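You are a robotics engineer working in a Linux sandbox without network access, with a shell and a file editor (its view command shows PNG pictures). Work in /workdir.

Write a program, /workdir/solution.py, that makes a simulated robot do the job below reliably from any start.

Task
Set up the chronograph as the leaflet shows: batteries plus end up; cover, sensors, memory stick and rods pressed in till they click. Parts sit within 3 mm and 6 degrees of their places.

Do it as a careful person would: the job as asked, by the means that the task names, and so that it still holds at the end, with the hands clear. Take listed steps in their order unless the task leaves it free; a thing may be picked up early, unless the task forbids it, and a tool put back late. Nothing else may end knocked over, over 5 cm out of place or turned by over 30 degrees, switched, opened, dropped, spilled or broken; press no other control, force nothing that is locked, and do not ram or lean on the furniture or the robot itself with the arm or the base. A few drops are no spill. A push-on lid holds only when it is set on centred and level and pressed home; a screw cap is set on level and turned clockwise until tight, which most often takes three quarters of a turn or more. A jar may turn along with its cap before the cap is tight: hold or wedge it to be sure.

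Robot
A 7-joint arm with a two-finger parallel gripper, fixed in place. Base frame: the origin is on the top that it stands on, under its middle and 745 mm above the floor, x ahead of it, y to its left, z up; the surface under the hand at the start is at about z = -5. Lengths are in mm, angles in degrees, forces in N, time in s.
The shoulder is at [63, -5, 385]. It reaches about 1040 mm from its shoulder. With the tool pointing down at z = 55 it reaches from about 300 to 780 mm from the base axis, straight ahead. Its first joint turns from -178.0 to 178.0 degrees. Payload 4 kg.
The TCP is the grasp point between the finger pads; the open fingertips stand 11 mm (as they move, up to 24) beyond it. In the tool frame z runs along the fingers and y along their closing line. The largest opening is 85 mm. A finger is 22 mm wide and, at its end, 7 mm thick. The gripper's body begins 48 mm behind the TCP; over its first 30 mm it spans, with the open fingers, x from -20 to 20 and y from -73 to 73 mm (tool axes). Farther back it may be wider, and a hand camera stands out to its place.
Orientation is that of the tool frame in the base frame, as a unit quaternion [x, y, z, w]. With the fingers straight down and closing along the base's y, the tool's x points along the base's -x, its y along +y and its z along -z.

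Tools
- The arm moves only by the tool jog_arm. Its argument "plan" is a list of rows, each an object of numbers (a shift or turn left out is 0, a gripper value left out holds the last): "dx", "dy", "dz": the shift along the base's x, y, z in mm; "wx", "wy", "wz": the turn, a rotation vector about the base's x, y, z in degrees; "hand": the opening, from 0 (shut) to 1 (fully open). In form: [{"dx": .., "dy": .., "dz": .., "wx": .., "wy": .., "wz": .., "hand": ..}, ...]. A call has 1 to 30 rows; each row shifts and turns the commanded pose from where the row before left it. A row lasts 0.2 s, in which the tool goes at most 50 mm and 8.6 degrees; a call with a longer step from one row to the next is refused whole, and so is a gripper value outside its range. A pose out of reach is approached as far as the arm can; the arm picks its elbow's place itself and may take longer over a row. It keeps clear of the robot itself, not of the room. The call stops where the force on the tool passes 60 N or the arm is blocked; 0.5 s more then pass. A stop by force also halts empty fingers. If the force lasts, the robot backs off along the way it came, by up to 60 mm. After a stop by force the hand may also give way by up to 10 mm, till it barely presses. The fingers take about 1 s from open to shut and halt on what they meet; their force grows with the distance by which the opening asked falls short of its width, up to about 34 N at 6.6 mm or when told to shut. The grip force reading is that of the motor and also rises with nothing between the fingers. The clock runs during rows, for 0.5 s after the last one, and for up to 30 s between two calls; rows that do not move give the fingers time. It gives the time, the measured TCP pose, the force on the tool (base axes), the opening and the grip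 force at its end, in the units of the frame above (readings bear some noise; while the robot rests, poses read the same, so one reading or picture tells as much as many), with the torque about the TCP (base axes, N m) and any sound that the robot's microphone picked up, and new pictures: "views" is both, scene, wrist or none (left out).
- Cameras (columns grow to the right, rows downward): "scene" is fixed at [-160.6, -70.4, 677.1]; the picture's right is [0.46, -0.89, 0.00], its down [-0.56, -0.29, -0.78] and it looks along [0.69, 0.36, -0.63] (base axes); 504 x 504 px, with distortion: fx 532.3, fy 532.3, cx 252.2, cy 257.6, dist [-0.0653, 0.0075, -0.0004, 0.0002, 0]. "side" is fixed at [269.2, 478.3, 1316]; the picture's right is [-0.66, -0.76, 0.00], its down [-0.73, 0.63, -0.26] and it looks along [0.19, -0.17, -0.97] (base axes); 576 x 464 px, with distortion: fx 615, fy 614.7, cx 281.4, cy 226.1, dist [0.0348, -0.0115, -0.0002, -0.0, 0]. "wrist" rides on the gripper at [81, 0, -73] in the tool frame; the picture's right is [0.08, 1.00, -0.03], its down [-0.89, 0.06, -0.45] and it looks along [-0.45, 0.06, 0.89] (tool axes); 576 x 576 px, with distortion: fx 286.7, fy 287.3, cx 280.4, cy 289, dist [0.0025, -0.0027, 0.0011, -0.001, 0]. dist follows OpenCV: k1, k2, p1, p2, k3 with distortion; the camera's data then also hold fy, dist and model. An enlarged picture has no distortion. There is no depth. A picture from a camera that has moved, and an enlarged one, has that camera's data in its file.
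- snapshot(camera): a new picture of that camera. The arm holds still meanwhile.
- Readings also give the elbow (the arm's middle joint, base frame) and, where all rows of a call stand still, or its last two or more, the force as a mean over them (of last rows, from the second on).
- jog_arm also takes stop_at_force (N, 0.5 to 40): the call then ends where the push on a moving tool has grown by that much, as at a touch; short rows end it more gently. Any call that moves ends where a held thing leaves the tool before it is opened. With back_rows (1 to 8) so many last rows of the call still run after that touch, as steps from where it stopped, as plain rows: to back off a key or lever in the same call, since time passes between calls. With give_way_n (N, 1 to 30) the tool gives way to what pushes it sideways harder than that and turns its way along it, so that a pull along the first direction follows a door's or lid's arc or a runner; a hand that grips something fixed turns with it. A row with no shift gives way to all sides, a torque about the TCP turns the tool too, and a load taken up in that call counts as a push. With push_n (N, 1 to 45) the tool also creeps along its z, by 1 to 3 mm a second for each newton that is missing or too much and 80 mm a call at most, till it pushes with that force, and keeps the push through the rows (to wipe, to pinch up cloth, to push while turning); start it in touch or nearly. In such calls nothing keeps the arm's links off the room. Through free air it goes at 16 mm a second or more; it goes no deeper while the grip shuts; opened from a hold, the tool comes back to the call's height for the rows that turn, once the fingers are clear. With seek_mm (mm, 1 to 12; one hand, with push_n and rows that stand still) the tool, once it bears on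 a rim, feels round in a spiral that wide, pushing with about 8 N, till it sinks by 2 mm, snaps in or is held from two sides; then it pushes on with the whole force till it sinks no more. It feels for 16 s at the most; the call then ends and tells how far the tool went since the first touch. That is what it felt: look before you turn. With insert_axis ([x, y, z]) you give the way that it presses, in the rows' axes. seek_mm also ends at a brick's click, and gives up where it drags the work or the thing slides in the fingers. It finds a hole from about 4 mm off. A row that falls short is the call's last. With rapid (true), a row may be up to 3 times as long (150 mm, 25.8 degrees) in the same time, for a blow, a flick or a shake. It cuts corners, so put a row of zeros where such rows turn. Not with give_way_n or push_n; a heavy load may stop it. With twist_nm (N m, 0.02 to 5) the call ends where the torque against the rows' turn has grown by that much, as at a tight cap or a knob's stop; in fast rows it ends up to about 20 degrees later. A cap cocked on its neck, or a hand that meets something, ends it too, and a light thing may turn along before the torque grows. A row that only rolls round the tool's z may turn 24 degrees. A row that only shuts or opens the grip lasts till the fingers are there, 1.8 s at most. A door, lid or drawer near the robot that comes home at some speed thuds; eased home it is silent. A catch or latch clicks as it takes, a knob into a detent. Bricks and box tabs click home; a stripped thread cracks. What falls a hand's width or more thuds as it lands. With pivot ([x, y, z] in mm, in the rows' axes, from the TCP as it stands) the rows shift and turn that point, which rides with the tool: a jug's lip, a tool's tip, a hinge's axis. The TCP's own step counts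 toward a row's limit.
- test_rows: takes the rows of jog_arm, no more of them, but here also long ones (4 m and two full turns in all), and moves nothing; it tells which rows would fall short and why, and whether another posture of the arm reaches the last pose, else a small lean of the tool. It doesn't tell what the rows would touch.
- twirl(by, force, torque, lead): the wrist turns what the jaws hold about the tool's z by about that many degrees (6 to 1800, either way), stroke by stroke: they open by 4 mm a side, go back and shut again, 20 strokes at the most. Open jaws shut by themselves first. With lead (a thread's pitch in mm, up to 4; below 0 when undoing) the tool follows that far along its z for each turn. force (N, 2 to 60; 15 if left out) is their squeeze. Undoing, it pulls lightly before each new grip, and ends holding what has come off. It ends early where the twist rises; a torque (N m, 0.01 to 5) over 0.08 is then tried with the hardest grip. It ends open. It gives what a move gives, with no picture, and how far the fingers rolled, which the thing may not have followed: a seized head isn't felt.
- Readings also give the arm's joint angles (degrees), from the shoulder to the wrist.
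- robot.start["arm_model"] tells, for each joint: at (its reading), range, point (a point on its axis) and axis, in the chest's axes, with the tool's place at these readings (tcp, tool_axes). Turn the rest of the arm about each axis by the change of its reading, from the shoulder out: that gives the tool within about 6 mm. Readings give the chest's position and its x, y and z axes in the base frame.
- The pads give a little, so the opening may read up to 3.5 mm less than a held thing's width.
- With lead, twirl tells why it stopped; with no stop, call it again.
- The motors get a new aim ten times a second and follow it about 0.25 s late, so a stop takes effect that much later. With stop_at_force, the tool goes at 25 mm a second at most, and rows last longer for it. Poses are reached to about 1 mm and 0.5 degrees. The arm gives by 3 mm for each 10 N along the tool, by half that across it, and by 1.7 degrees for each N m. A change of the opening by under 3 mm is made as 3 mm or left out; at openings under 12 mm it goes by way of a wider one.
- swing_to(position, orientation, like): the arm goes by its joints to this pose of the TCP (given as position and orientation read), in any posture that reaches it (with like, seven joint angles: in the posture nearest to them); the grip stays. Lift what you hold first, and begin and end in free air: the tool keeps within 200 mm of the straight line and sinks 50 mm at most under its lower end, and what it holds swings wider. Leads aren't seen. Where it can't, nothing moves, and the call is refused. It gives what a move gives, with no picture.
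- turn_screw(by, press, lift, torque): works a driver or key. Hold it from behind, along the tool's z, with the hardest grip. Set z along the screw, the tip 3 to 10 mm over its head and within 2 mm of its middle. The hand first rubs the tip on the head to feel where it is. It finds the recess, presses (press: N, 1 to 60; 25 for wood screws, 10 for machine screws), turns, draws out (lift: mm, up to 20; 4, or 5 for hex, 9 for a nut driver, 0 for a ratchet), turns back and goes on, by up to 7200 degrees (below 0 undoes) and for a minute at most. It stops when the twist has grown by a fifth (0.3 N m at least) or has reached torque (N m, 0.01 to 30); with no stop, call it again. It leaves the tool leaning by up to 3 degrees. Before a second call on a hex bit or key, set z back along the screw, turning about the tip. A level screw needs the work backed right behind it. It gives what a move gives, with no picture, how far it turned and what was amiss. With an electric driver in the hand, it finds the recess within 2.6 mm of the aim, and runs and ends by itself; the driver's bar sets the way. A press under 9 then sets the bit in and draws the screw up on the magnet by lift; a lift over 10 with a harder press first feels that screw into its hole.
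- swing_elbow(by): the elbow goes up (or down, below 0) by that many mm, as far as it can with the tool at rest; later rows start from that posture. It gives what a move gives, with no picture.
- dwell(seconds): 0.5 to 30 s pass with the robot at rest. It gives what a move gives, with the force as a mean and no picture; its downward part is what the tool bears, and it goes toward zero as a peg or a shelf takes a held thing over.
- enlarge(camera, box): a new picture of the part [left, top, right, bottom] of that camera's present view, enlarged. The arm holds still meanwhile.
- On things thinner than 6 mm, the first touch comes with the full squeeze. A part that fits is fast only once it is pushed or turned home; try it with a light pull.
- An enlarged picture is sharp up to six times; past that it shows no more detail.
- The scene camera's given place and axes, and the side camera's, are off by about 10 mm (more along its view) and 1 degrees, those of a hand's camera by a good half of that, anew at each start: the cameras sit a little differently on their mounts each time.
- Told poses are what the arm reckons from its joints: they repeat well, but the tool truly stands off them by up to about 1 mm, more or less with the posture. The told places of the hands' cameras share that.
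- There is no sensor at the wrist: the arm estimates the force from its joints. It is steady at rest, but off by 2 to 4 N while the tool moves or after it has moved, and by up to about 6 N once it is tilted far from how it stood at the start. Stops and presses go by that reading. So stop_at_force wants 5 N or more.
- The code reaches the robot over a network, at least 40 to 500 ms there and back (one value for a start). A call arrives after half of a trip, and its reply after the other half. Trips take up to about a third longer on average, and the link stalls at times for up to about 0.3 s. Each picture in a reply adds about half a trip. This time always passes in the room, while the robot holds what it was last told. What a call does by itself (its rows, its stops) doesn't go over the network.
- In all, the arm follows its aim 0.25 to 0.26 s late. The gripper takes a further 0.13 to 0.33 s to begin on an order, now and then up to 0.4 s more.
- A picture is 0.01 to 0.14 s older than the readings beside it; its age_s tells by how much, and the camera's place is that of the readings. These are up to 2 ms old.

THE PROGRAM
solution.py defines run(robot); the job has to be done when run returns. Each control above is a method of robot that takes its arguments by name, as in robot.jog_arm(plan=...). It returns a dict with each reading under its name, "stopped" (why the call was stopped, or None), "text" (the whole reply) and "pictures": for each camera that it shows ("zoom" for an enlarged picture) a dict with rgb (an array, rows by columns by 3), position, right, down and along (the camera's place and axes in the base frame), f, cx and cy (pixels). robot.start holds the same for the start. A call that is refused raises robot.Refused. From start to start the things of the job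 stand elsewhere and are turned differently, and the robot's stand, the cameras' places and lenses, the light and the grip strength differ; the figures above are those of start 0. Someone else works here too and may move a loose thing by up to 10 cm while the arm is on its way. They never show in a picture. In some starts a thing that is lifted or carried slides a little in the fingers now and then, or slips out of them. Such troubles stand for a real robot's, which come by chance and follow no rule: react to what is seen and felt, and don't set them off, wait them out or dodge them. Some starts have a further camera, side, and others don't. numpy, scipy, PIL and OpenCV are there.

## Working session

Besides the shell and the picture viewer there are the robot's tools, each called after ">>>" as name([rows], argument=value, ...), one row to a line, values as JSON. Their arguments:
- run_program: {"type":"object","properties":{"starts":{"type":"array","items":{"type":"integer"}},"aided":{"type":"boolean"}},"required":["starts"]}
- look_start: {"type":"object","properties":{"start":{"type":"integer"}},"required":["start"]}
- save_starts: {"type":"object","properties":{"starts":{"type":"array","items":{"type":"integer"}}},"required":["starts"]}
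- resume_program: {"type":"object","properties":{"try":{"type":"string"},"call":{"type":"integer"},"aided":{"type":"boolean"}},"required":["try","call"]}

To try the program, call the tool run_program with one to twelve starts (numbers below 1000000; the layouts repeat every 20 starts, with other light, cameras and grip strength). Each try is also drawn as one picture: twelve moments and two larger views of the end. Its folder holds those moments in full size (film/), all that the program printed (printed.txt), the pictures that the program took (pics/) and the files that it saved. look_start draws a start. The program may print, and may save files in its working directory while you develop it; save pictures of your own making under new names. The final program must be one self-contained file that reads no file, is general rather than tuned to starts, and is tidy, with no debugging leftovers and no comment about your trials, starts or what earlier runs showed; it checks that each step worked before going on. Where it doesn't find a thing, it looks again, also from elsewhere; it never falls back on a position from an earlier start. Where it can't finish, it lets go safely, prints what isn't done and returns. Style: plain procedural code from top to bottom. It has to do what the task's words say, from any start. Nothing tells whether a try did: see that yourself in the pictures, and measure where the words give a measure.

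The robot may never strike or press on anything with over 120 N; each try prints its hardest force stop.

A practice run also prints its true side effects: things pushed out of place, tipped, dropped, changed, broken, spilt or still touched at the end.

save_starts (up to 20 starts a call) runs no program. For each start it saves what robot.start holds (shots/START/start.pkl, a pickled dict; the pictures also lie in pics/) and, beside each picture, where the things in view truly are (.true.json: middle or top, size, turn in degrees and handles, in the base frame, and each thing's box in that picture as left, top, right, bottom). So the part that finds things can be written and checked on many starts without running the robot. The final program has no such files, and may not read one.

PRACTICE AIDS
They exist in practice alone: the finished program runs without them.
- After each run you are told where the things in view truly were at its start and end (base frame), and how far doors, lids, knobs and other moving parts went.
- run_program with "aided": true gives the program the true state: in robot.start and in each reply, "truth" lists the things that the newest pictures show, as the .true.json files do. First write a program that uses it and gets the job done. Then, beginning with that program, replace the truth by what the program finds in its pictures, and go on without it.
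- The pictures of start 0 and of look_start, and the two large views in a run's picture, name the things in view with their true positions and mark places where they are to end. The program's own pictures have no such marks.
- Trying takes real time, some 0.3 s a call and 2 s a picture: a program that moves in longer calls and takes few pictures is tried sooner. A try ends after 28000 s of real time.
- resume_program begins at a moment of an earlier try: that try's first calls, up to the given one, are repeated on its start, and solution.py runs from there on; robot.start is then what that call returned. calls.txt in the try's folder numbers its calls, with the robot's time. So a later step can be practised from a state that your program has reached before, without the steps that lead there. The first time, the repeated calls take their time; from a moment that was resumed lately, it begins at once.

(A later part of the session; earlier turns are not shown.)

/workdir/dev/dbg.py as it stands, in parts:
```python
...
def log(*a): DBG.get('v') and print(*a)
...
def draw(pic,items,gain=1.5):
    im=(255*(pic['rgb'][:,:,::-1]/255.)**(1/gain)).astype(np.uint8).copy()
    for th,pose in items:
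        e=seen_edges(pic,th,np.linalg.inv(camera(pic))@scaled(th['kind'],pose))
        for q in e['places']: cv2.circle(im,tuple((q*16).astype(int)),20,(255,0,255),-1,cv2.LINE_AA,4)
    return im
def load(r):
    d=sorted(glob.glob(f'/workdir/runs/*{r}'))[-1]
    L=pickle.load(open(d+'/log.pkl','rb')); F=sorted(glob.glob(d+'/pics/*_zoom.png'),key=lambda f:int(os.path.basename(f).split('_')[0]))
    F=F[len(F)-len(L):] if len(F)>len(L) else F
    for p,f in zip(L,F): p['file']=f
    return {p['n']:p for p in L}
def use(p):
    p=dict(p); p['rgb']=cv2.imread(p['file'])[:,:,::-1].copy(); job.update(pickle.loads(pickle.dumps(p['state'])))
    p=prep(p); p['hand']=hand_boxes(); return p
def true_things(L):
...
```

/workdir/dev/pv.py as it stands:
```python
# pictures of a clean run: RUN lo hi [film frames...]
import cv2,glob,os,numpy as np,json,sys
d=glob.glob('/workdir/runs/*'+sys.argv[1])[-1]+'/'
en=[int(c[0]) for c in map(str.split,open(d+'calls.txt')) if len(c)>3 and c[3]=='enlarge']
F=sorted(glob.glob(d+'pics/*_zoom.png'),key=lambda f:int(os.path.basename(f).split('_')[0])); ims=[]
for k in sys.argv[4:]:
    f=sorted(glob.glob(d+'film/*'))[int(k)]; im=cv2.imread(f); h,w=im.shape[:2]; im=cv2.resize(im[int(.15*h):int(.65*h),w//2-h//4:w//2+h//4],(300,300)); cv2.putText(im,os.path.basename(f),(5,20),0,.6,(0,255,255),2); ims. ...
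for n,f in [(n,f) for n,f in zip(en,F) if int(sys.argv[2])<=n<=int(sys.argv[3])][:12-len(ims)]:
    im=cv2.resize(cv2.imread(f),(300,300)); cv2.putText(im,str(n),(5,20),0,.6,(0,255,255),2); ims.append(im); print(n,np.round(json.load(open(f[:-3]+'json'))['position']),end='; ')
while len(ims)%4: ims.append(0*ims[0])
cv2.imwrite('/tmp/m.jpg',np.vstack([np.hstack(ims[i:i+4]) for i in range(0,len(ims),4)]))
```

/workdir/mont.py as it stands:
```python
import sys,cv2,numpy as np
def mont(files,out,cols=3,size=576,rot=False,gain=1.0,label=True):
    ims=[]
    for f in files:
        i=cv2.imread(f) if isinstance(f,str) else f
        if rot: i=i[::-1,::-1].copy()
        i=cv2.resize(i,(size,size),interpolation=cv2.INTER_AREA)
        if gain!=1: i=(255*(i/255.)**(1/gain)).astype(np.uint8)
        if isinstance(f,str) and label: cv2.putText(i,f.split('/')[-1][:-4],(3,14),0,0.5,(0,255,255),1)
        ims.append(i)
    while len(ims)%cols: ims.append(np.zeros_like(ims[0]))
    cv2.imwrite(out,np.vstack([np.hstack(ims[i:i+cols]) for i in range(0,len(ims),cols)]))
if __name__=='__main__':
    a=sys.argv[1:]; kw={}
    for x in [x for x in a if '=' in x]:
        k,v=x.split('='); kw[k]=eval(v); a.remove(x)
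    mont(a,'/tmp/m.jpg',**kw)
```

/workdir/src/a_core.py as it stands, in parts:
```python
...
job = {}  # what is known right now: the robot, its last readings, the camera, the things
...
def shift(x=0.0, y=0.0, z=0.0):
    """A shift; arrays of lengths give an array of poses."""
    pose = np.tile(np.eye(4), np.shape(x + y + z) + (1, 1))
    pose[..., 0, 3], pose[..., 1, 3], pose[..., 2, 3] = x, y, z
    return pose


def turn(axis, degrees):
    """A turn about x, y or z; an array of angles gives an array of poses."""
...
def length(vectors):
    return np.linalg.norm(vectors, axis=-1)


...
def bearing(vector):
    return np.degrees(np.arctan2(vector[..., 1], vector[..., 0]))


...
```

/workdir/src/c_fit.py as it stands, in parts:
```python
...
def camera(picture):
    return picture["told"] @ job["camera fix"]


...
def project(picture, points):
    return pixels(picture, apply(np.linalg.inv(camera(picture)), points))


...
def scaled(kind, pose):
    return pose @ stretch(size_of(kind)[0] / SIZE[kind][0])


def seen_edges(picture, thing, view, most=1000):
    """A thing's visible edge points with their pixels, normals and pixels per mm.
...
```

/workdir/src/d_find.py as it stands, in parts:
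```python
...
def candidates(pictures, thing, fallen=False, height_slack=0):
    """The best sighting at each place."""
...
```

```bash
cd /workdir && grep -v 'pic\|swing\|jog_a' runs/033_start67/log.txt | cut -c1-260 | head -60; ls runs/032_start67 runs/032_start67/pics | head -30; head -50 runs/032_start67/calls.txt | cut -c1-140; python3 dev/pv.py 032_start67 37 45
```

```text
candidates base 18 [(0.56, [326, 276, 22]), (0.08, [355, 354, 12])]
candidates leaflet 18 [(0.65, [424, 469, 155]), (0.32, [418, 482, 128]), (0.13, [671, -281, 147]), (0.09, [246, 562, 127])]
candidates leaflet 18 [(0.68, [416, 496, 129]), (0.15, [681, -278, 163])]
candidates green sensor 18 [(0.47, [709, 283, 16]), (0.17, [-117, 428, 16]), (0.16, [-265, 440, 16]), (0.13, [-162, 431, 16])]
candidates green sensor 1 [(0.53, [710, 282, 16])]
candidates red sensor 18 [(0.56, [615, 360, 16]), (0.13, [128, 137, 16]), (0.12, [105, 179, 16]), (0.13, [-54, 280, 16])]
candidates red sensor 1 [(0.52, [615, 359, 16])]
candidates block 18 [(0.43, [323, 471, 13]), (0.47, [643, 122, 13]), (0.29, [275, 282, 13]), (0.27, [402, 354, 13])]
candidates block 1 [(0.16, [450, 355, 13]), (0.14, [472, 353, 13]), (0.11, [256, 364, 13])]
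candidates block 1 [(0.13, [445, 355, 13])]
candidates block 1 [(0.48, [644, 121, 13]), (0.21, [643, 67, 13]), (0.2, [644, 176, 13]), (0.11, [699, 121, 13])]
candidates screen 18 [(0.66, [540, 247, 8]), (0.47, [796, -50, 8]), (0.17, [152, 272, 8]), (0.12, [151, 293, 8])]
candidates screen 1 [(0.65, [540, 246, 8]), (0.08, [512, 230, 8]), (0.08, [579, 222, 8])]
candidates screen 18 [(0.47, [796, -50, 8]), (0.17, [152, 272, 8]), (0.12, [151, 293, 8]), (0.09, [466, 302, 8])]
candidates screen 1 [(0.69, [795, -50, 8]), (0.12, [810, -33, 8])]
candidates cover 18 [(0.69, [343, 77, 16]), (0.28, [586, -236, 16]), (0.24, [627, -215, 16]), (0.27, [-154, 432, 16])]
candidates cover 1 [(0.4, [343, 77, 16])]
candidates battery 18 [(0.53, [503, 325, 26]), (0.32, [746, 51, 26]), (0.33, [802, 311, 26]), (0.18, [113, 288, 26])]
candidates battery 1 [(0.39, [503, 323, 26])]
candidates battery 18 [(0.32, [746, 51, 26]), (0.33, [802, 311, 26]), (0.18, [113, 288, 26]), (0.16, [-120, 333, 26])]
candidates battery 1 [(0.54, [745, 50, 26])]
candidates battery 18 [(0.33, [802, 311, 26]), (0.18, [113, 288, 26]), (0.16, [-120, 333, 26]), (0.12, [-96, 329, 26])]
candidates battery 1 [(0.47, [802, 310, 26]), (0.12, [814, 304, 26])]
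touch base 0.0
touch [-0.07  0.   -1.59 -0.16 -0.16 -0.17]
felt -1.5943789434504652 -1.54491266729881
STOCK None 0.9997918706593403 -0.9264140861860461 [ 1.45 -7.28  7.41  0.35 -0.28 -0.33]
   base [322.61 284.34  17.07] -171
   leaflet [416.65 491.65 132.89] -3
   green sensor [709.83 281.83  14.07] -96
   red sensor [615.43 359.46  14.07] 106
   block [643.85 121.41  11.07] -1
   stick [670.55  38.68  34.06] -1
   rod [615.57  39.21  76.05] -1
   rod [616.1   94.19  76.05] -1
   rod [616.63 149.17  76.05] -1
   rod [617.16 204.15  76.05] -1
   screen [539.67 245.89   6.07] 6
   screen [794.79 -50.28   6.07] -40
   cover [342.9   77.1   14.57] 178
   battery [503.06 323.33  24.07] 0
   battery [744.94  50.06  24.07] 0
   battery [802.34 309.77  24.07] 0
real 145 cpu 47
runs/032_start67:
calls.txt
film
film.png
pics
printed.txt
solution.py

runs/032_start67/pics:
000_scene.json
000_scene.png
000_side.json
000_side.png
000_wrist.json
000_wrist.png
004_zoom.json
004_zoom.png
005_zoom.json
005_zoom.png
006_zoom.json
006_zoom.png
008_zoom.json
008_zoom.png
009_zoom.json
009_zoom.png
010_zoom.json
010_zoom.png
013_zoom.json
013_zoom.png
014_zoom.json
1 1.5 s jog_arm
2 5.7 s swing_to
3 6.0 s enlarge
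4 6.5 s enlarge
5 6.8 s enlarge
6 9.4 s swing_to
7 9.7 s enlarge
8 10.1 s enlarge
9 10.5 s enlarge
10 13.1 s swing_to
11 13.5 s enlarge
12 14.0 s enlarge
13 14.4 s enlarge
14 16.9 s swing_to
15 17.2 s enlarge
16 17.6 s enlarge
17 17.9 s enlarge
18 20.5 s swing_to
19 20.8 s enlarge
20 21.2 s enlarge
21 21.6 s enlarge
22 24.2 s swing_to
23 24.5 s enlarge
24 24.9 s enlarge
25 25.2 s enlarge
26 46.3 s swing_to
27 46.6 s enlarge
28 49.8 s swing_to
29 50.0 s enlarge
30 56.2 s swing_to
31 56.5 s enlarge
32 64.7 s swing_to
33 64.9 s enlarge
34 68.4 s swing_to
35 68.6 s enlarge
36 81.0 s swing_to
37 81.2 s enlarge
38 88.6 s swing_to
39 88.8 s enlarge
40 103.2 s swing_to
41 103.5 s enlarge
42 112.9 s swing_to
43 113.1 s enlarge
44 125.6 s swing_to
45 125.9 s enlarge
46 133.1 s swing_to
47 133.4 s enlarge
48 140.1 s swing_to
49 140.3 s enlarge
50 145.5 s swing_to
37 [788. 305. 376.]; 39 [593. 512. 352.]; 41 [172. 450. 350.]; 43 [444. 367. 345.]; 45 [401. 464. 345.]; 
```

```bash
cd /workdir && cat > dev/t_fb.py <<'E'
exec(open('/workdir/dev/dbg.py').read())
L=load('033_start67')
for n,p in L.items(): print(n,p['tag'],end='; ')
sv=[n for n,p in L.items() if p['tag'].startswith('survey')]
st=[n for n,p in L.items() if 'search' in p['tag']]
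pics=[use(L[n]) for n in sv]
use(L[st[2]])
blk=[t for t in job['things'] if t['kind']=='block'][0]
c=candidates(pics,blk)
ims=[]
for m,pose,pic in c[:4]:
    e=seen_edges(pic,blk,np.linalg.inv(camera(pic))@scaled('block',pose))
    print(round(m,2),pose[:3,3],len(e['points']),e['total'])
    ims.append(cv2.resize(draw(pic,[(blk,pose)]),(450,450)))
ims.append(cv2.resize(cv2.imread(sorted(glob.glob('/workdir/runs/032_start67/pics/*_zoom.png'))[25]),(450,450)))
ims.append(0*ims[0])
cv2.imwrite('/tmp/m.jpg',np.vstack([np.hstack(ims[:3]),np.hstack(ims[3:])]))
E
python3 dev/t_fb.py
```

```text
3 survey/take_stock/run; 4 survey/take_stock/run; 5 survey/take_stock/run; 7 survey/take_stock/run; 8 survey/take_stock/run; 9 survey/take_stock/run; 11 survey/take_stock/run; 12 survey/take_stock/run; 13 survey/take_stock/run; 15 survey/take_stock/run; 16 survey/take_stock/run; 17 survey/take_stock/run; 19 survey/take_stock/run; 20 survey/take_stock/run; 21 survey/take_stock/run; 23 survey/take_stock/run; 24 survey/take_stock/run; 25 survey/take_stock/run; 27 views_of_base/take_stock; 29 views_of_base/take_stock; 31 views_of_base/take_stock; 33 views_of_base/take_stock; 35 views_of_base/take_stock; 37 look_at/search; 39 look_at/search; 41 look_at/search; 43 look_at/search; 45 look_at/search; 47 look_at/search; 49 look_at/search; 51 look_at/search; 53 look_at/search; 55 look_at/search; 57 look_at/search; 65 look_at/run; 0.43 [323.44 471.2   12.61] 26 122
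0.47 [643.04 121.59  12.61] 80 114
0.29 [275.09 281.86  12.61] 19 120
0.27 [402.26 354.3   12.61] 34 130
```

View /tmp/m.jpg

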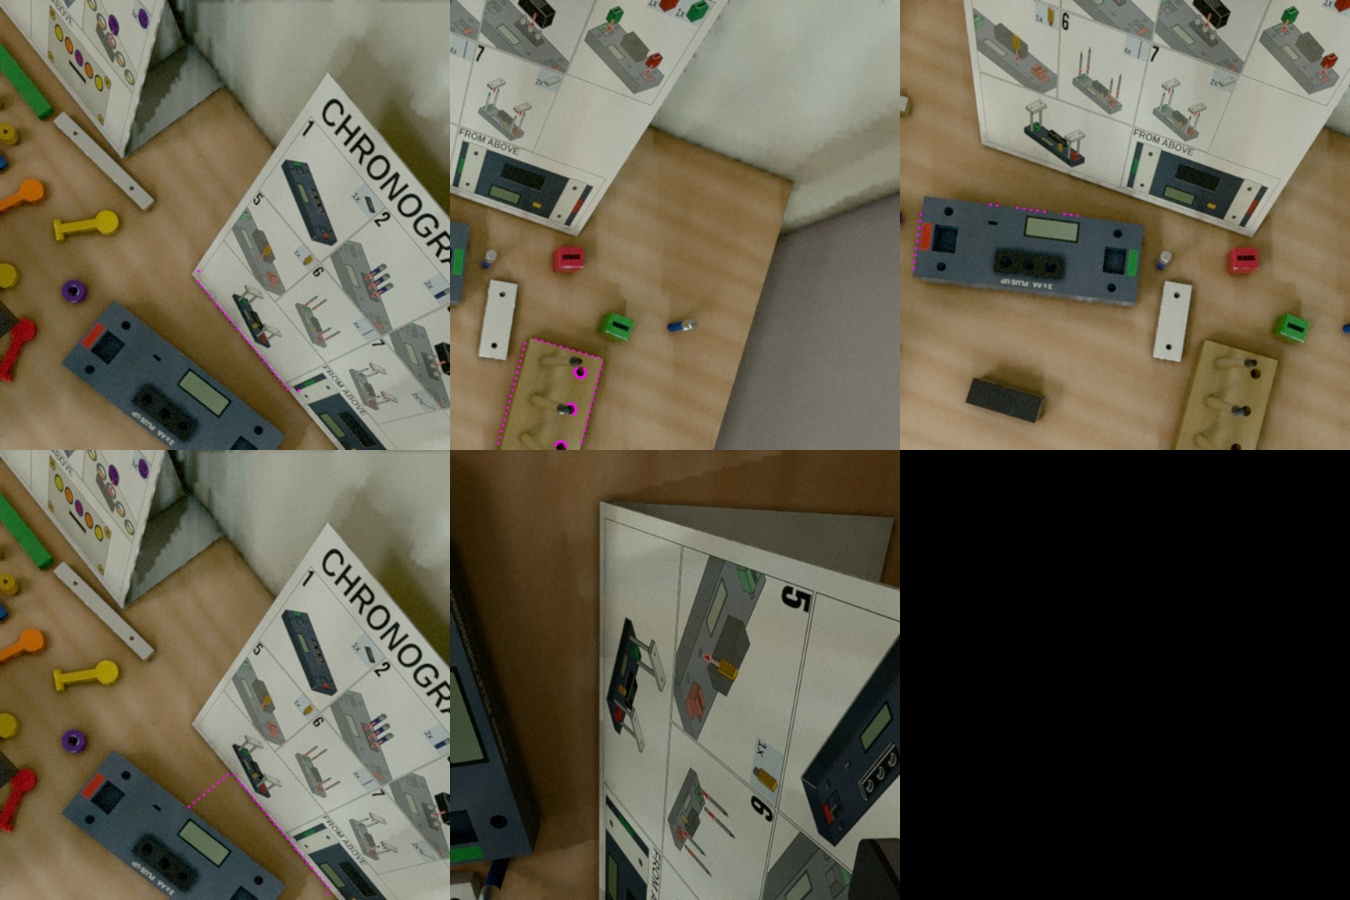

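```bash
cd /workdir && cat dev/moves.py; python3 dev/moves.py 2>&1 | tail -20; ls runs/*/log.pkl | wc -l; ls runs/*/log.pkl | cut -d/ -f2 | tr '\n' ' '; cat dev/t_find2.py; cat par.sh
```

```text
# things whose true place jumped while not held: python3 dev/moves.py RUN...
exec(open('/workdir/dev/dbg.py').read())
for d in sys.argv[1:]:
    L=pickle.load(open(d+'/log.pkl','rb')); first={}; out=[]
    for p in L:
        for t in p['truth'] or ():
            k=NAMES.get(t['name']); c=np.array(t['centre']) if k else None
            if not k: continue
            S=p['state']; old=first.setdefault(k,[]); full={'battery':3,'rod':4,'screen':2}.get(k,1)
            if all(length(c-o)>8 for o in old):
                if len(old)>=full and t['foot_top_z'][0]<S['table']+(14 if k=='stick' else 7): out.append('#%d %s %s by %.0f (%s)'%(p['n'],k,c[:2],min(length(c-o) for o in old),p['tag'][:22]))
                old.append(c)
    print(os.path.basename(d),out[:6])
68
004_start0 005_start15 005_start2 007_start0 008_start0 009_start20 009_start21 009_start22 009_start23 009_start24 009_start25 009_start26 009_start27 009_start28 009_start29 010_start30 010_start31 010_start32 010_start33 010_start34 010_start35 010_start36 010_start37 010_start38 010_start39 011_start20 011_start21 012_start21 012_start22 012_start23 012_start24 017_start21 017_start23 017_start24 017_start25 019_start26 019_start27 019_start28 019_start29 019_start30 019_start31 020_start32 020_start33 021_start32 021_start33 022_start34 022_start35 022_start36 022_start37 023_start40 023_start42 023_start58 023_start59 024_start41 024_start54 026_start47 026_start48 026_start50 026_start57 027_start43 027_start46 027_start49 027_start56 030_start43 030_start44 031_start43 031_start45 033_start67 import pickle,numpy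 as np
R={s:pickle.load(open(f'/tmp/find{s}.pkl','rb')) for s in range(20,40)}
for k in ["green sensor","red sensor","block","screen","cover","battery"]:
    t=[(round(float(m),2),s,None if c is None else round(float(c),2)) for s in R for kk,ok,m,c,_ in R[s] if kk==k and ok]; f=[(round(float(m),2),s,None if c is None else round(float(c),2),p.astype(int).tolist()) for s in R for kk,ok,m,c,p in R[s] if kk==k and not ok]
    if not t: continue
    print(k,len(t),'lowest true',sorted(t)[:6],'\n   lowest tints',sorted((c,s) for m,s,c in t if c is not None)[:8],'\n   false',sorted(f,key=lambda x:-x[0])[:9])
export OMP_NUM_THREADS=1 OPENBLAS_NUM_THREADS=1; f=$1; shift
(python3 $f "range(20,30)" "$@" > /tmp/o1 2>&1 & python3 $f "range(30,40)" "$@" > /tmp/o2 2>&1; wait); cat /tmp/o1 /tmp/o2
```

```bash
cd /workdir && python3 dev/moves.py runs/012* runs/017* runs/019* runs/022* runs/023* runs/024* runs/026* runs/027* 2>&1 | cut -c1-250; cat dev/t_find.py; python3 - <<'E'
exec(open('/workdir/dev/dbg.py').read())
for d in sorted(glob.glob('/workdir/runs/*/log.pkl')):
    r=d.split('/')[-2]
    if r<'017': continue
    L=pickle.load(open(d,'rb'))
    print(r,int(r.split('start')[1])%20,sum(p['tag'].startswith('survey') for p in L),bool(L[0]['truth']),len(glob.glob(os.path.dirname(d)+'/pics/*_zoom.png')),len(L),end=' | ')
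E
```

```text
012_start21 []
012_start22 ['#137 cover [ 346. -116.] by 45 (close_look/fetch)', '#261 stick [605. -39.] by 48 (close_look/fetch)', '#364 rod [ 456. -160.] by 48 (close_look/fetch)']
012_start23 ['#183 leaflet [590. 210.] by 16 (look_at/find_again)', '#226 green sensor [588. -55.] by 47 (close_look/fetch)']
012_start24 ['#161 cover [145. 113.] by 11 (look_at/find_again)', '#172 cover [146.  86.] by 27 (look_at/find_again)']
017_start21 ['#178 green sensor [888. 343.] by 49 (look_at/find_again)']
017_start23 ['#212 green sensor [572.  -2.] by 211 (look_at/find_again)', '#442 screen [ 748. -322.] by 78 (look_at/find_again)']
017_start24 ['#197 cover [412. 263.] by 296 (look_at/find_again)']
017_start25 ['#416 rod [294. 441.] by 47 (look_at/find_again)', '#476 rod [317. 448.] by 24 (look_at/find_again)', '#598 rod [258. 444.] by 36 (look_at/find_again)', '#658 rod [235. 436.] by 24 (look_at/find_again)']
019_start26 ['#545 screen [408. 112.] by 59 (look_at/find_again)']
019_start27 ['#67 base [320. 225.] by 60 (close_look/fetch)']
019_start28 []
019_start29 []
019_start30 []
019_start31 []
022_start34 ['#159 battery [465. 233.] by 140 (look_at/pin_down)', '#312 red sensor [829.  51.] by 58 (look_at/pin_down)', '#346 red sensor [587. -56.] by 46 (look_at/pin_down)', '#367 red sensor [ 478. -149.] by 143 (look_at/pin_down)', '#407 red se
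022_start35 ['#75 battery [175.  35.] by 14 (look_at/pin_down)', '#124 battery [ 237. -359.] by 43 (look_at/pin_down)', '#151 battery [ 435. -125.] by 261 (look_at/pin_down)', '#206 battery [447. 242.] by 45 (look_at/pin_down)', '#624 rod [375.  83.]
022_start36 ['#143 battery [703.  40.] by 79 (look_at/pin_down)', '#177 battery [591.  38.] by 112 (look_at/pin_down)', '#206 battery [590.  36.] by 19 (look_at/pin_down)', '#284 cover [411. 400.] by 17 (look_at/pin_down)', '#310 cover [542.  46.] by
022_start37 ['#114 battery [234. 455.] by 159 (look_at/pin_down)', '#153 battery [469. 106.] by 308 (look_at/pin_down)', '#182 battery [479.  75.] by 33 (look_at/pin_down)', '#209 battery [452. 124.] by 31 (look_at/pin_down)', '#256 battery [295. 362
023_start40 []
023_start42 ['#164 cover [ 375. -153.] by 241 (look_at/pin_down)']
023_start58 []
023_start59 []
024_start41 ['#260 rod [523. 151.] by 47 (look_at/pin_down)']
024_start54 ['#277 rod [590.   0.] by 47 (look_at/pin_down)']
026_start47 []
026_start48 ['#531 screen [551. -52.] by 79 (look_at/pin_down)']
026_start50 []
026_start57 []
027_start43 ['#75 battery [586.  35.] by 78 (look_at/pin_down)', '#117 battery [ 548. -158.] by 44 (look_at/pin_down)', '#181 battery [537.  -9.] by 32 (look_at/pin_down)', '#208 battery [ 534. -101.] by 47 (look_at/pin_down)', '#301 cover [376. -51.
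027_start46 ['#85 battery [474. 365.] by 53 (look_at/pin_down)', '#85 battery [420. 307.] by 39 (look_at/pin_down)', '#115 battery [536.  85.] by 231 (look_at/pin_down)', '#159 battery [491.  90.] by 28 (look_at/pin_down)', '#234 battery [420. 303.] 
027_start49 ['#78 battery [ 664. -125.] by 23 (look_at/pin_down)', '#108 battery [546.  17.] by 47 (look_at/pin_down)', '#142 battery [446. 139.] by 44 (look_at/pin_down)', '#275 green sensor [581.  31.] by 97 (look_at/pin_down)', '#310 green sensor 
027_start56 ['#113 battery [739. 437.] by 52 (look_at/pin_down)', '#152 battery [502. 110.] by 152 (look_at/pin_down)', '#183 battery [487. 155.] by 32 (look_at/pin_down)', '#232 battery [714.  63.] by 59 (look_at/pin_down)', '#262 battery [520.  97.
exec(open('/workdir/dev/dbg.py').read())
import time
def world(s):
    L=load(f'0[01][09]_start{s}'); T=true_things(L)
    pics=[use(p) for p in L.values() if p['tag'].startswith('survey') and p['f']>400]
    job.update(pickle.load(open(f'/tmp/cal{s}.pkl','rb'))); job.update({'things':[],'leaflet scale':1.03,'held':None,'area':None})
    g=lambda k:[t for t in T if t['kind']==k]
    r=np.array([t['pose'][:3,3] for t in g('rod')]); st=g('stick')[0]['pose'][:3,3]; d=length((r-st)[:,:2])
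    T=[t for t in T if t['kind']!='block']+[{'kind':'block','pose':shift(*r.mean(0)[:2],job['table']+12*job['scale'])@turn('z',bearing(r[d.argmax()]-r[d.argmin()])-90)@shift(27.5*job['scale'])}]
    for t in g('base')+g('leaflet'): put(new_thing(t['kind']),t['pose'])
    return pics,T
if __name__=='__main__':
  for s in eval(sys.argv[1]):
    pics,T=world(s); R=[]
    for kind in ["green sensor","red sensor","block","screen","cover","battery"]:
        th=new_thing(kind)
        for k,x,y,dp in IN_BLOCK*(kind=='block'): new_thing(k,shift(*np.array([x,y,12-dp+SIZE[k][2]/2])*job['scale']),th,dp)
        tr=[t for t in T if t['kind']==kind]
        if kind in sys.argv[2:] or len(sys.argv)<3:
          for m,P,p in candidates(pics,th)[:6]:
            R.append((kind,min(length(P[:2,3]-t['pose'][:2,3]) for t in tr)<8,m,tint(p,th,P),P[:2,3].round()))
        put(th,tr[0]['pose'])
        for t in tr[1:]: put(new_thing(kind),t['pose'])
    pickle.dump(R,open(f'/tmp/find{s}.pkl','wb'))
017_start21 1 42 True 142 142 | 017_start23 3 18 True 112 112 | 017_start24 4 18 True 126 126 | 017_start25 5 18 True 163 163 | 019_start26 6 54 True 174 174 | 019_start27 7 18 True 113 113 | 019_start28 8 18 True 122 122 | 019_start29 9 18 True 103 103 | 019_start30 10 18 True 107 107 | 019_start31 11 18 True 103 103 | 020_start32 12 18 True 129 129 | 020_start33 13 90 True 413 413 | 021_start32 12 18 True 252 252 | 021_start33 13 36 True 303 303 | 022_start34 14 18 True 279 279 | 022_start35 15 36 True 243 243 | 022_start36 16 162 True 841 841 | 022_start37 17 72 True 373 373 | 023_start40 0 18 True 104 104 | 023_start42 2 18 True 107 107 | 023_start58 18 18 True 105 105 | 023_start59 19 18 True 103 103 | 024_start41 1 18 True 108 108 | 024_start54 14 18 True 108 108 | 026_start47 7 18 True 136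 136 | 026_start48 8 18 True 178 178 | 026_start50 10 18 True 144 144 | 026_start57 17 18 True 175 175 | 027_start43 3 18 True 98 98 | 027_start46 6 18 True 268 268 | 027_start49 9 18 True 213 213 | 027_start56 16 54 True 520 520 | 030_start43 3 18 True 107 107 | 030_start44 4 18 True 58 58 | 031_start43 3 144 True 780 780 | 031_start45 5 18 True 195 195 | 033_start67 7 18 True 35 35 | 
```

```bash
cd /workdir && cat > dev/t_share.py <<'E'
exec(open('/workdir/dev/dbg.py').read())
RUNS=['023_start40','024_start41','023_start42','030_start43','030_start44','031_start45','027_start46','033_start67','026_start48','027_start49','026_start50','019_start31','021_start32','021_start33','024_start54','022_start35','027_start56','026_start57','023_start58','023_start59']
def vis(pic,th,pose):
    e=seen_edges(pic,th,np.linalg.inv(camera(pic))@scaled(th['kind'],pose)); return len(e['points'])/e['total']
for s in eval(sys.argv[1]):
    L=load(RUNS[s-20]); T=true_things({n:p for n,p in L.items() if n<27}); R=[]
    g=lambda k:[t for t in T if t['kind']==k]
    pics=[use(p) for n,p in L.items() if n<27 and p['tag'].startswith('survey')]
    done=set()
    for n,p in L.items():
        if 'close_look' in p['tag']: break
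        if not p['tag'].startswith('look_at/search'): continue
        pic=use(p); job['slopes']={}
        th=[t for t in job['things'] if t['lost']]
        if not th: continue
        th=th[0]; k=th['kind']
        if k=='block':
            r=np.array([t['pose'][:3,3] for t in g('rod')]); st=g('stick')[0]['pose'][:3,3]; d=length((r-st)[:,:2])
            tr=[shift(*r.mean(0)[:2],0)@turn('z',bearing(r[d.argmax()]-r[d.argmin()])-90)@shift(27.5*job['scale'])]
        else: tr=[t['pose'] for t in g(k)]
        for mode,ps in (('survey',pics),('close',[pic])):
            if mode=='survey' and k in done: continue
            for rank,(m,P,q) in enumerate(candidates(ps,th)[:6]):
                R.append((k,mode,bool(min(length(P[:2,3]-t[:2,3]) for t in tr)<10),round(float(m),2),round(vis(q,th,P),2),rank,s,P[:2,3].round().astype(int).tolist()))
        done.add(k)
    pickle.dump(R,open(f'/tmp/share{s}.pkl','wb'))
E
cat > dev/t_share2.py <<'E'
import pickle
R=sum([pickle.load(open(f'/tmp/share{s}.pkl','rb')) for s in range(20,40)],[])
for k in ["green sensor","red sensor","block","screen","cover","battery"]:
  for mode in ('survey','close'):
    t=[r[3:7] for r in R if r[:3]==(k,mode,True)]; f=[r[3:] for r in R if r[:3]==(k,mode,False)]
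    print(k,mode,len(t),'\n  true low merit',sorted(t)[:4],'\n  true low vis',sorted(t,key=lambda r:r[1])[:4],'\n  worst rank',sorted(t,key=lambda r:-r[2])[:3],'\n  false',sorted(f,reverse=True)[:5])
E
time bash par.sh dev/t_share.py; python3 dev/t_share2.py
```

```text
green sensor survey 20 
  true low merit [(0.29, 0.94, 0, 23), (0.47, 1.0, 0, 27), (0.48, 1.0, 0, 24), (0.53, 1.0, 0, 30)] 
  true low vis [(0.29, 0.94, 0, 23), (0.6, 1.0, 0, 20), (0.64, 1.0, 0, 21), (0.56, 1.0, 0, 22)] 
  worst rank [(0.6, 1.0, 0, 20), (0.64, 1.0, 0, 21), (0.56, 1.0, 0, 22)] 
  false [(0.23, 0.35, 1, 29, [122, 300]), (0.22, 1.0, 2, 34, [-193, 490]), (0.22, 1.0, 1, 34, [-65, 461]), (0.22, 0.5, 1, 32, [-168, 476]), (0.21, 1.0, 2, 28, [-261, 317])]
green sensor close 20 
  true low merit [(0.36, 1.0, 0, 26), (0.41, 1.0, 0, 36), (0.46, 1.0, 0, 20), (0.48, 1.0, 0, 24)] 
  true low vis [(0.46, 1.0, 0, 20), (0.52, 1.0, 0, 21), (0.58, 1.0, 0, 22), (0.58, 1.0, 0, 23)] 
  worst rank [(0.46, 1.0, 0, 20), (0.52, 1.0, 0, 21), (0.58, 1.0, 0, 22)] 
  false []
red sensor survey 20 
  true low merit [(0.42, 1.0, 0, 23), (0.47, 1.0, 0, 24), (0.47, 1.0, 0, 35), (0.53, 1.0, 0, 30)] 
  true low vis [(0.55, 0.94, 0, 32), (0.55, 1.0, 0, 20), (0.59, 1.0, 0, 21), (0.61, 1.0, 0, 22)] 
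  worst rank [(0.55, 1.0, 0, 20), (0.59, 1.0, 0, 21), (0.61, 1.0, 0, 22)] 
  false [(0.23, 0.61, 1, 29, [84, 198]), (0.2, 1.0, 4, 37, [-228, 535]), (0.2, 1.0, 1, 34, [-42, 543]), (0.2, 1.0, 1, 23, [211, 223]), (0.2, 0.89, 1, 37, [-140, 249])]
red sensor close 20 
  true low merit [(0.42, 1.0, 0, 28), (0.44, 1.0, 0, 33), (0.49, 1.0, 0, 35), (0.49, 1.0, 0, 36)] 
  true low vis [(0.59, 1.0, 0, 20), (0.53, 1.0, 0, 21), (0.61, 1.0, 0, 22), (0.53, 1.0, 0, 23)] 
  worst rank [(0.59, 1.0, 0, 20), (0.53, 1.0, 0, 21), (0.61, 1.0, 0, 22)] 
  false []
block survey 20 
  true low merit [(0.38, 1.0, 0, 23), (0.47, 0.7, 1, 27), (0.47, 0.96, 0, 32), (0.48, 0.99, 0, 36)] 
  true low vis [(0.61, 0.58, 0, 22), (0.47, 0.7, 1, 27), (0.5, 0.71, 0, 30), (0.59, 0.77, 0, 24)] 
  worst rank [(0.47, 0.7, 1, 27), (0.58, 1.0, 0, 20), (0.54, 0.92, 0, 21)] 
  false [(0.43, 0.29, 1, 36, [285, 305]), (0.43, 0.21, 0, 27, [323, 471]), (0.39, 0.78, 1, 31, [245, -284]), (0.38, 0.19, 1, 20, [238, 293]), (0.38, 0.18, 1, 25, [177, 303])]
block close 20 
  true low merit [(0.42, 1.0, 0, 32), (0.44, 1.0, 0, 38), (0.45, 1.0, 0, 35), (0.45, 1.0, 0, 37)] 
  true low vis [(0.59, 1.0, 0, 20), (0.52, 1.0, 0, 21), (0.64, 1.0, 0, 22), (0.52, 1.0, 0, 23)] 
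  worst rank [(0.59, 1.0, 0, 20), (0.52, 1.0, 0, 21), (0.64, 1.0, 0, 22)] 
  false [(0.37, 0.79, 1, 26, [545, 345]), (0.33, 0.89, 1, 39, [714, 138]), (0.33, 0.83, 1, 20, [651, 382]), (0.3, 1.0, 2, 39, [690, 39]), (0.3, 1.0, 2, 26, [550, 228])]
screen survey 40 
  true low merit [(0.47, 1.0, 1, 27), (0.5, 1.0, 1, 23), (0.55, 1.0, 1, 24), (0.56, 1.0, 1, 38)] 
  true low vis [(0.6, 0.96, 1, 29), (0.68, 1.0, 0, 20), (0.65, 1.0, 1, 20), (0.75, 1.0, 0, 21)] 
  worst rank [(0.65, 1.0, 1, 20), (0.71, 1.0, 1, 21), (0.72, 1.0, 1, 22)] 
  false [(0.5, 0.23, 2, 37, [525, 505]), (0.44, 0.22, 2, 25, [375, 551]), (0.4, 0.23, 2, 38, [481, 252]), (0.37, 0.34, 2, 32, [653, 436]), (0.36, 0.23, 2, 29, [657, 25])]
screen close 49 
  true low merit [(0.52, 0.47, 1, 30), (0.53, 0.46, 1, 34), (0.54, 0.47, 1, 33), (0.55, 0.4, 1, 28)] 
  true low vis [(0.55, 0.4, 1, 28), (0.59, 0.46, 1, 20), (0.53, 0.46, 1, 34), (0.52, 0.47, 1, 30)] 
  worst rank [(0.59, 0.46, 1, 20), (0.6, 0.83, 1, 24), (0.55, 0.4, 1, 28)] 
  false [(0.38, 0.34, 1, 32, [406, 200]), (0.23, 0.94, 2, 32, [493, 280]), (0.13, 0.87, 1, 29, [601, -204]), (0.13, 0.76, 2, 32, [430, 247]), (0.13, 0.75, 1, 22, [635, 110])]
cover survey 20 
  true low merit [(0.42, 1.0, 0, 26), (0.45, 1.0, 0, 36), (0.49, 1.0, 0, 35), (0.5, 0.93, 0, 33)] 
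  true low vis [(0.63, 0.62, 0, 25), (0.5, 0.93, 0, 33), (0.74, 1.0, 0, 20), (0.72, 1.0, 0, 21)] 
  worst rank [(0.74, 1.0, 0, 20), (0.72, 1.0, 0, 21), (0.6, 1.0, 0, 22)] 
  false [(0.62, 0.51, 1, 39, [458, -3]), (0.6, 0.51, 1, 28, [589, 19]), (0.47, 0.53, 1, 33, [-273, 259]), (0.37, 0.59, 1, 21, [-221, 273]), (0.35, 1.0, 2, 23, [85, 477])]
cover close 20 
  true low merit [(0.4, 1.0, 0, 27), (0.43, 1.0, 0, 26), (0.45, 1.0, 0, 34), (0.45, 1.0, 0, 37)] 
  true low vis [(0.68, 1.0, 0, 20), (0.69, 1.0, 0, 21), (0.7, 1.0, 0, 22), (0.58, 1.0, 0, 23)] 
  worst rank [(0.68, 1.0, 0, 20), (0.69, 1.0, 0, 21), (0.7, 1.0, 0, 22)] 
  false []
battery survey 56 
  true low merit [(0.25, 1.0, 1, 35), (0.25, 1.0, 2, 23), (0.26, 1.0, 2, 36), (0.27, 0.78, 2, 28)] 
  true low vis [(0.47, 0.24, 1, 21), (0.49, 0.25, 0, 28), (0.37, 0.25, 1, 38), (0.5, 0.26, 2, 25)] 
  worst rank [(0.35, 1.0, 3, 38), (0.5, 1.0, 2, 20), (0.29, 1.0, 2, 21)] 
  false [(0.36, 1.0, 2, 38, [36, 341]), (0.3, 1.0, 3, 20, [74, 305]), (0.28, 1.0, 3, 39, [135, 274]), (0.25, 0.83, 1, 36, [423, 486]), (0.24, 1.0, 3, 21, [91, 308])]
battery close 69 
  true low merit [(0.09, 1.0, 1, 33), (0.1, 1.0, 0, 26), (0.3, 1.0, 0, 30), (0.36, 1.0, 0, 33)] 
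  true low vis [(0.47, 0.5, 0, 31), (0.45, 0.59, 0, 26), (0.47, 0.93, 0, 25), (0.48, 1.0, 0, 20)] 
  worst rank [(0.46, 1.0, 1, 21), (0.41, 1.0, 1, 25), (0.39, 1.0, 1, 26)] 
  false [(0.18, 0.42, 2, 31, [442, -228]), (0.12, 1.0, 1, 33, [708, 179]), (0.12, 1.0, 1, 27, [814, 304]), (0.11, 1.0, 2, 35, [208, -404]), (0.11, 1.0, 1, 38, [657, -108])]
real	4m40.283s
user	9m5.805s
sys	0m1.508s
```

```bash
cd /workdir && cat > dev/t_fb.py <<'E'
exec(open('/workdir/dev/dbg.py').read())
RUNS=['023_start40','024_start41','023_start42','030_start43','030_start44','031_start45','027_start46','033_start67','026_start48','027_start49','026_start50','019_start31','021_start32','021_start33','024_start54','022_start35','027_start56','026_start57','023_start58','023_start59']
ims=[]
for s,k,ranks in eval(sys.argv[1]):
    L=load(RUNS[s-20])
    pics=[use(p) for n,p in L.items() if n<27 and p['tag'].startswith('survey')]
    for n,p in L.items():
        if not p['tag'].startswith('look_at/search'): continue
        use(p); job['slopes']={}; th=[t for t in job['things'] if t['lost']][0]
        if th['kind']==k: break
    c=candidates(pics,th)
    for r in ranks:
        m,P,q=c[r]; im=draw(q,[(th,P)]); u,v=project(q,P[:3,3])[0].astype(int); h=140 if k=='block' else 80
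        im=cv2.copyMakeBorder(im,200,200,200,200,0)[v+200-h:v+200+h,u+200-h:u+200+h]; im=cv2.resize(im,(330,330),interpolation=cv2.INTER_CUBIC)
        cv2.putText(im,f'{s} {k} {m:.2f}',(5,20),0,.6,(0,255,255),2); ims.append(im)
while len(ims)%4: ims.append(0*ims[0])
cv2.imwrite('/tmp/m.jpg',np.vstack([np.hstack(ims[i:i+4]) for i in range(0,len(ims),4)]))
E
python3 dev/t_fb.py '[(39,"cover",[0,1]),(28,"cover",[1]),(33,"cover",[1]),(23,"cover",[2]),(31,"block",[1]),(38,"battery",[2,3]),(20,"battery",[3]),(37,"screen",[2]),(32,"screen",[2]),(21,"battery",[1])]'
```

```text
(no output)
```

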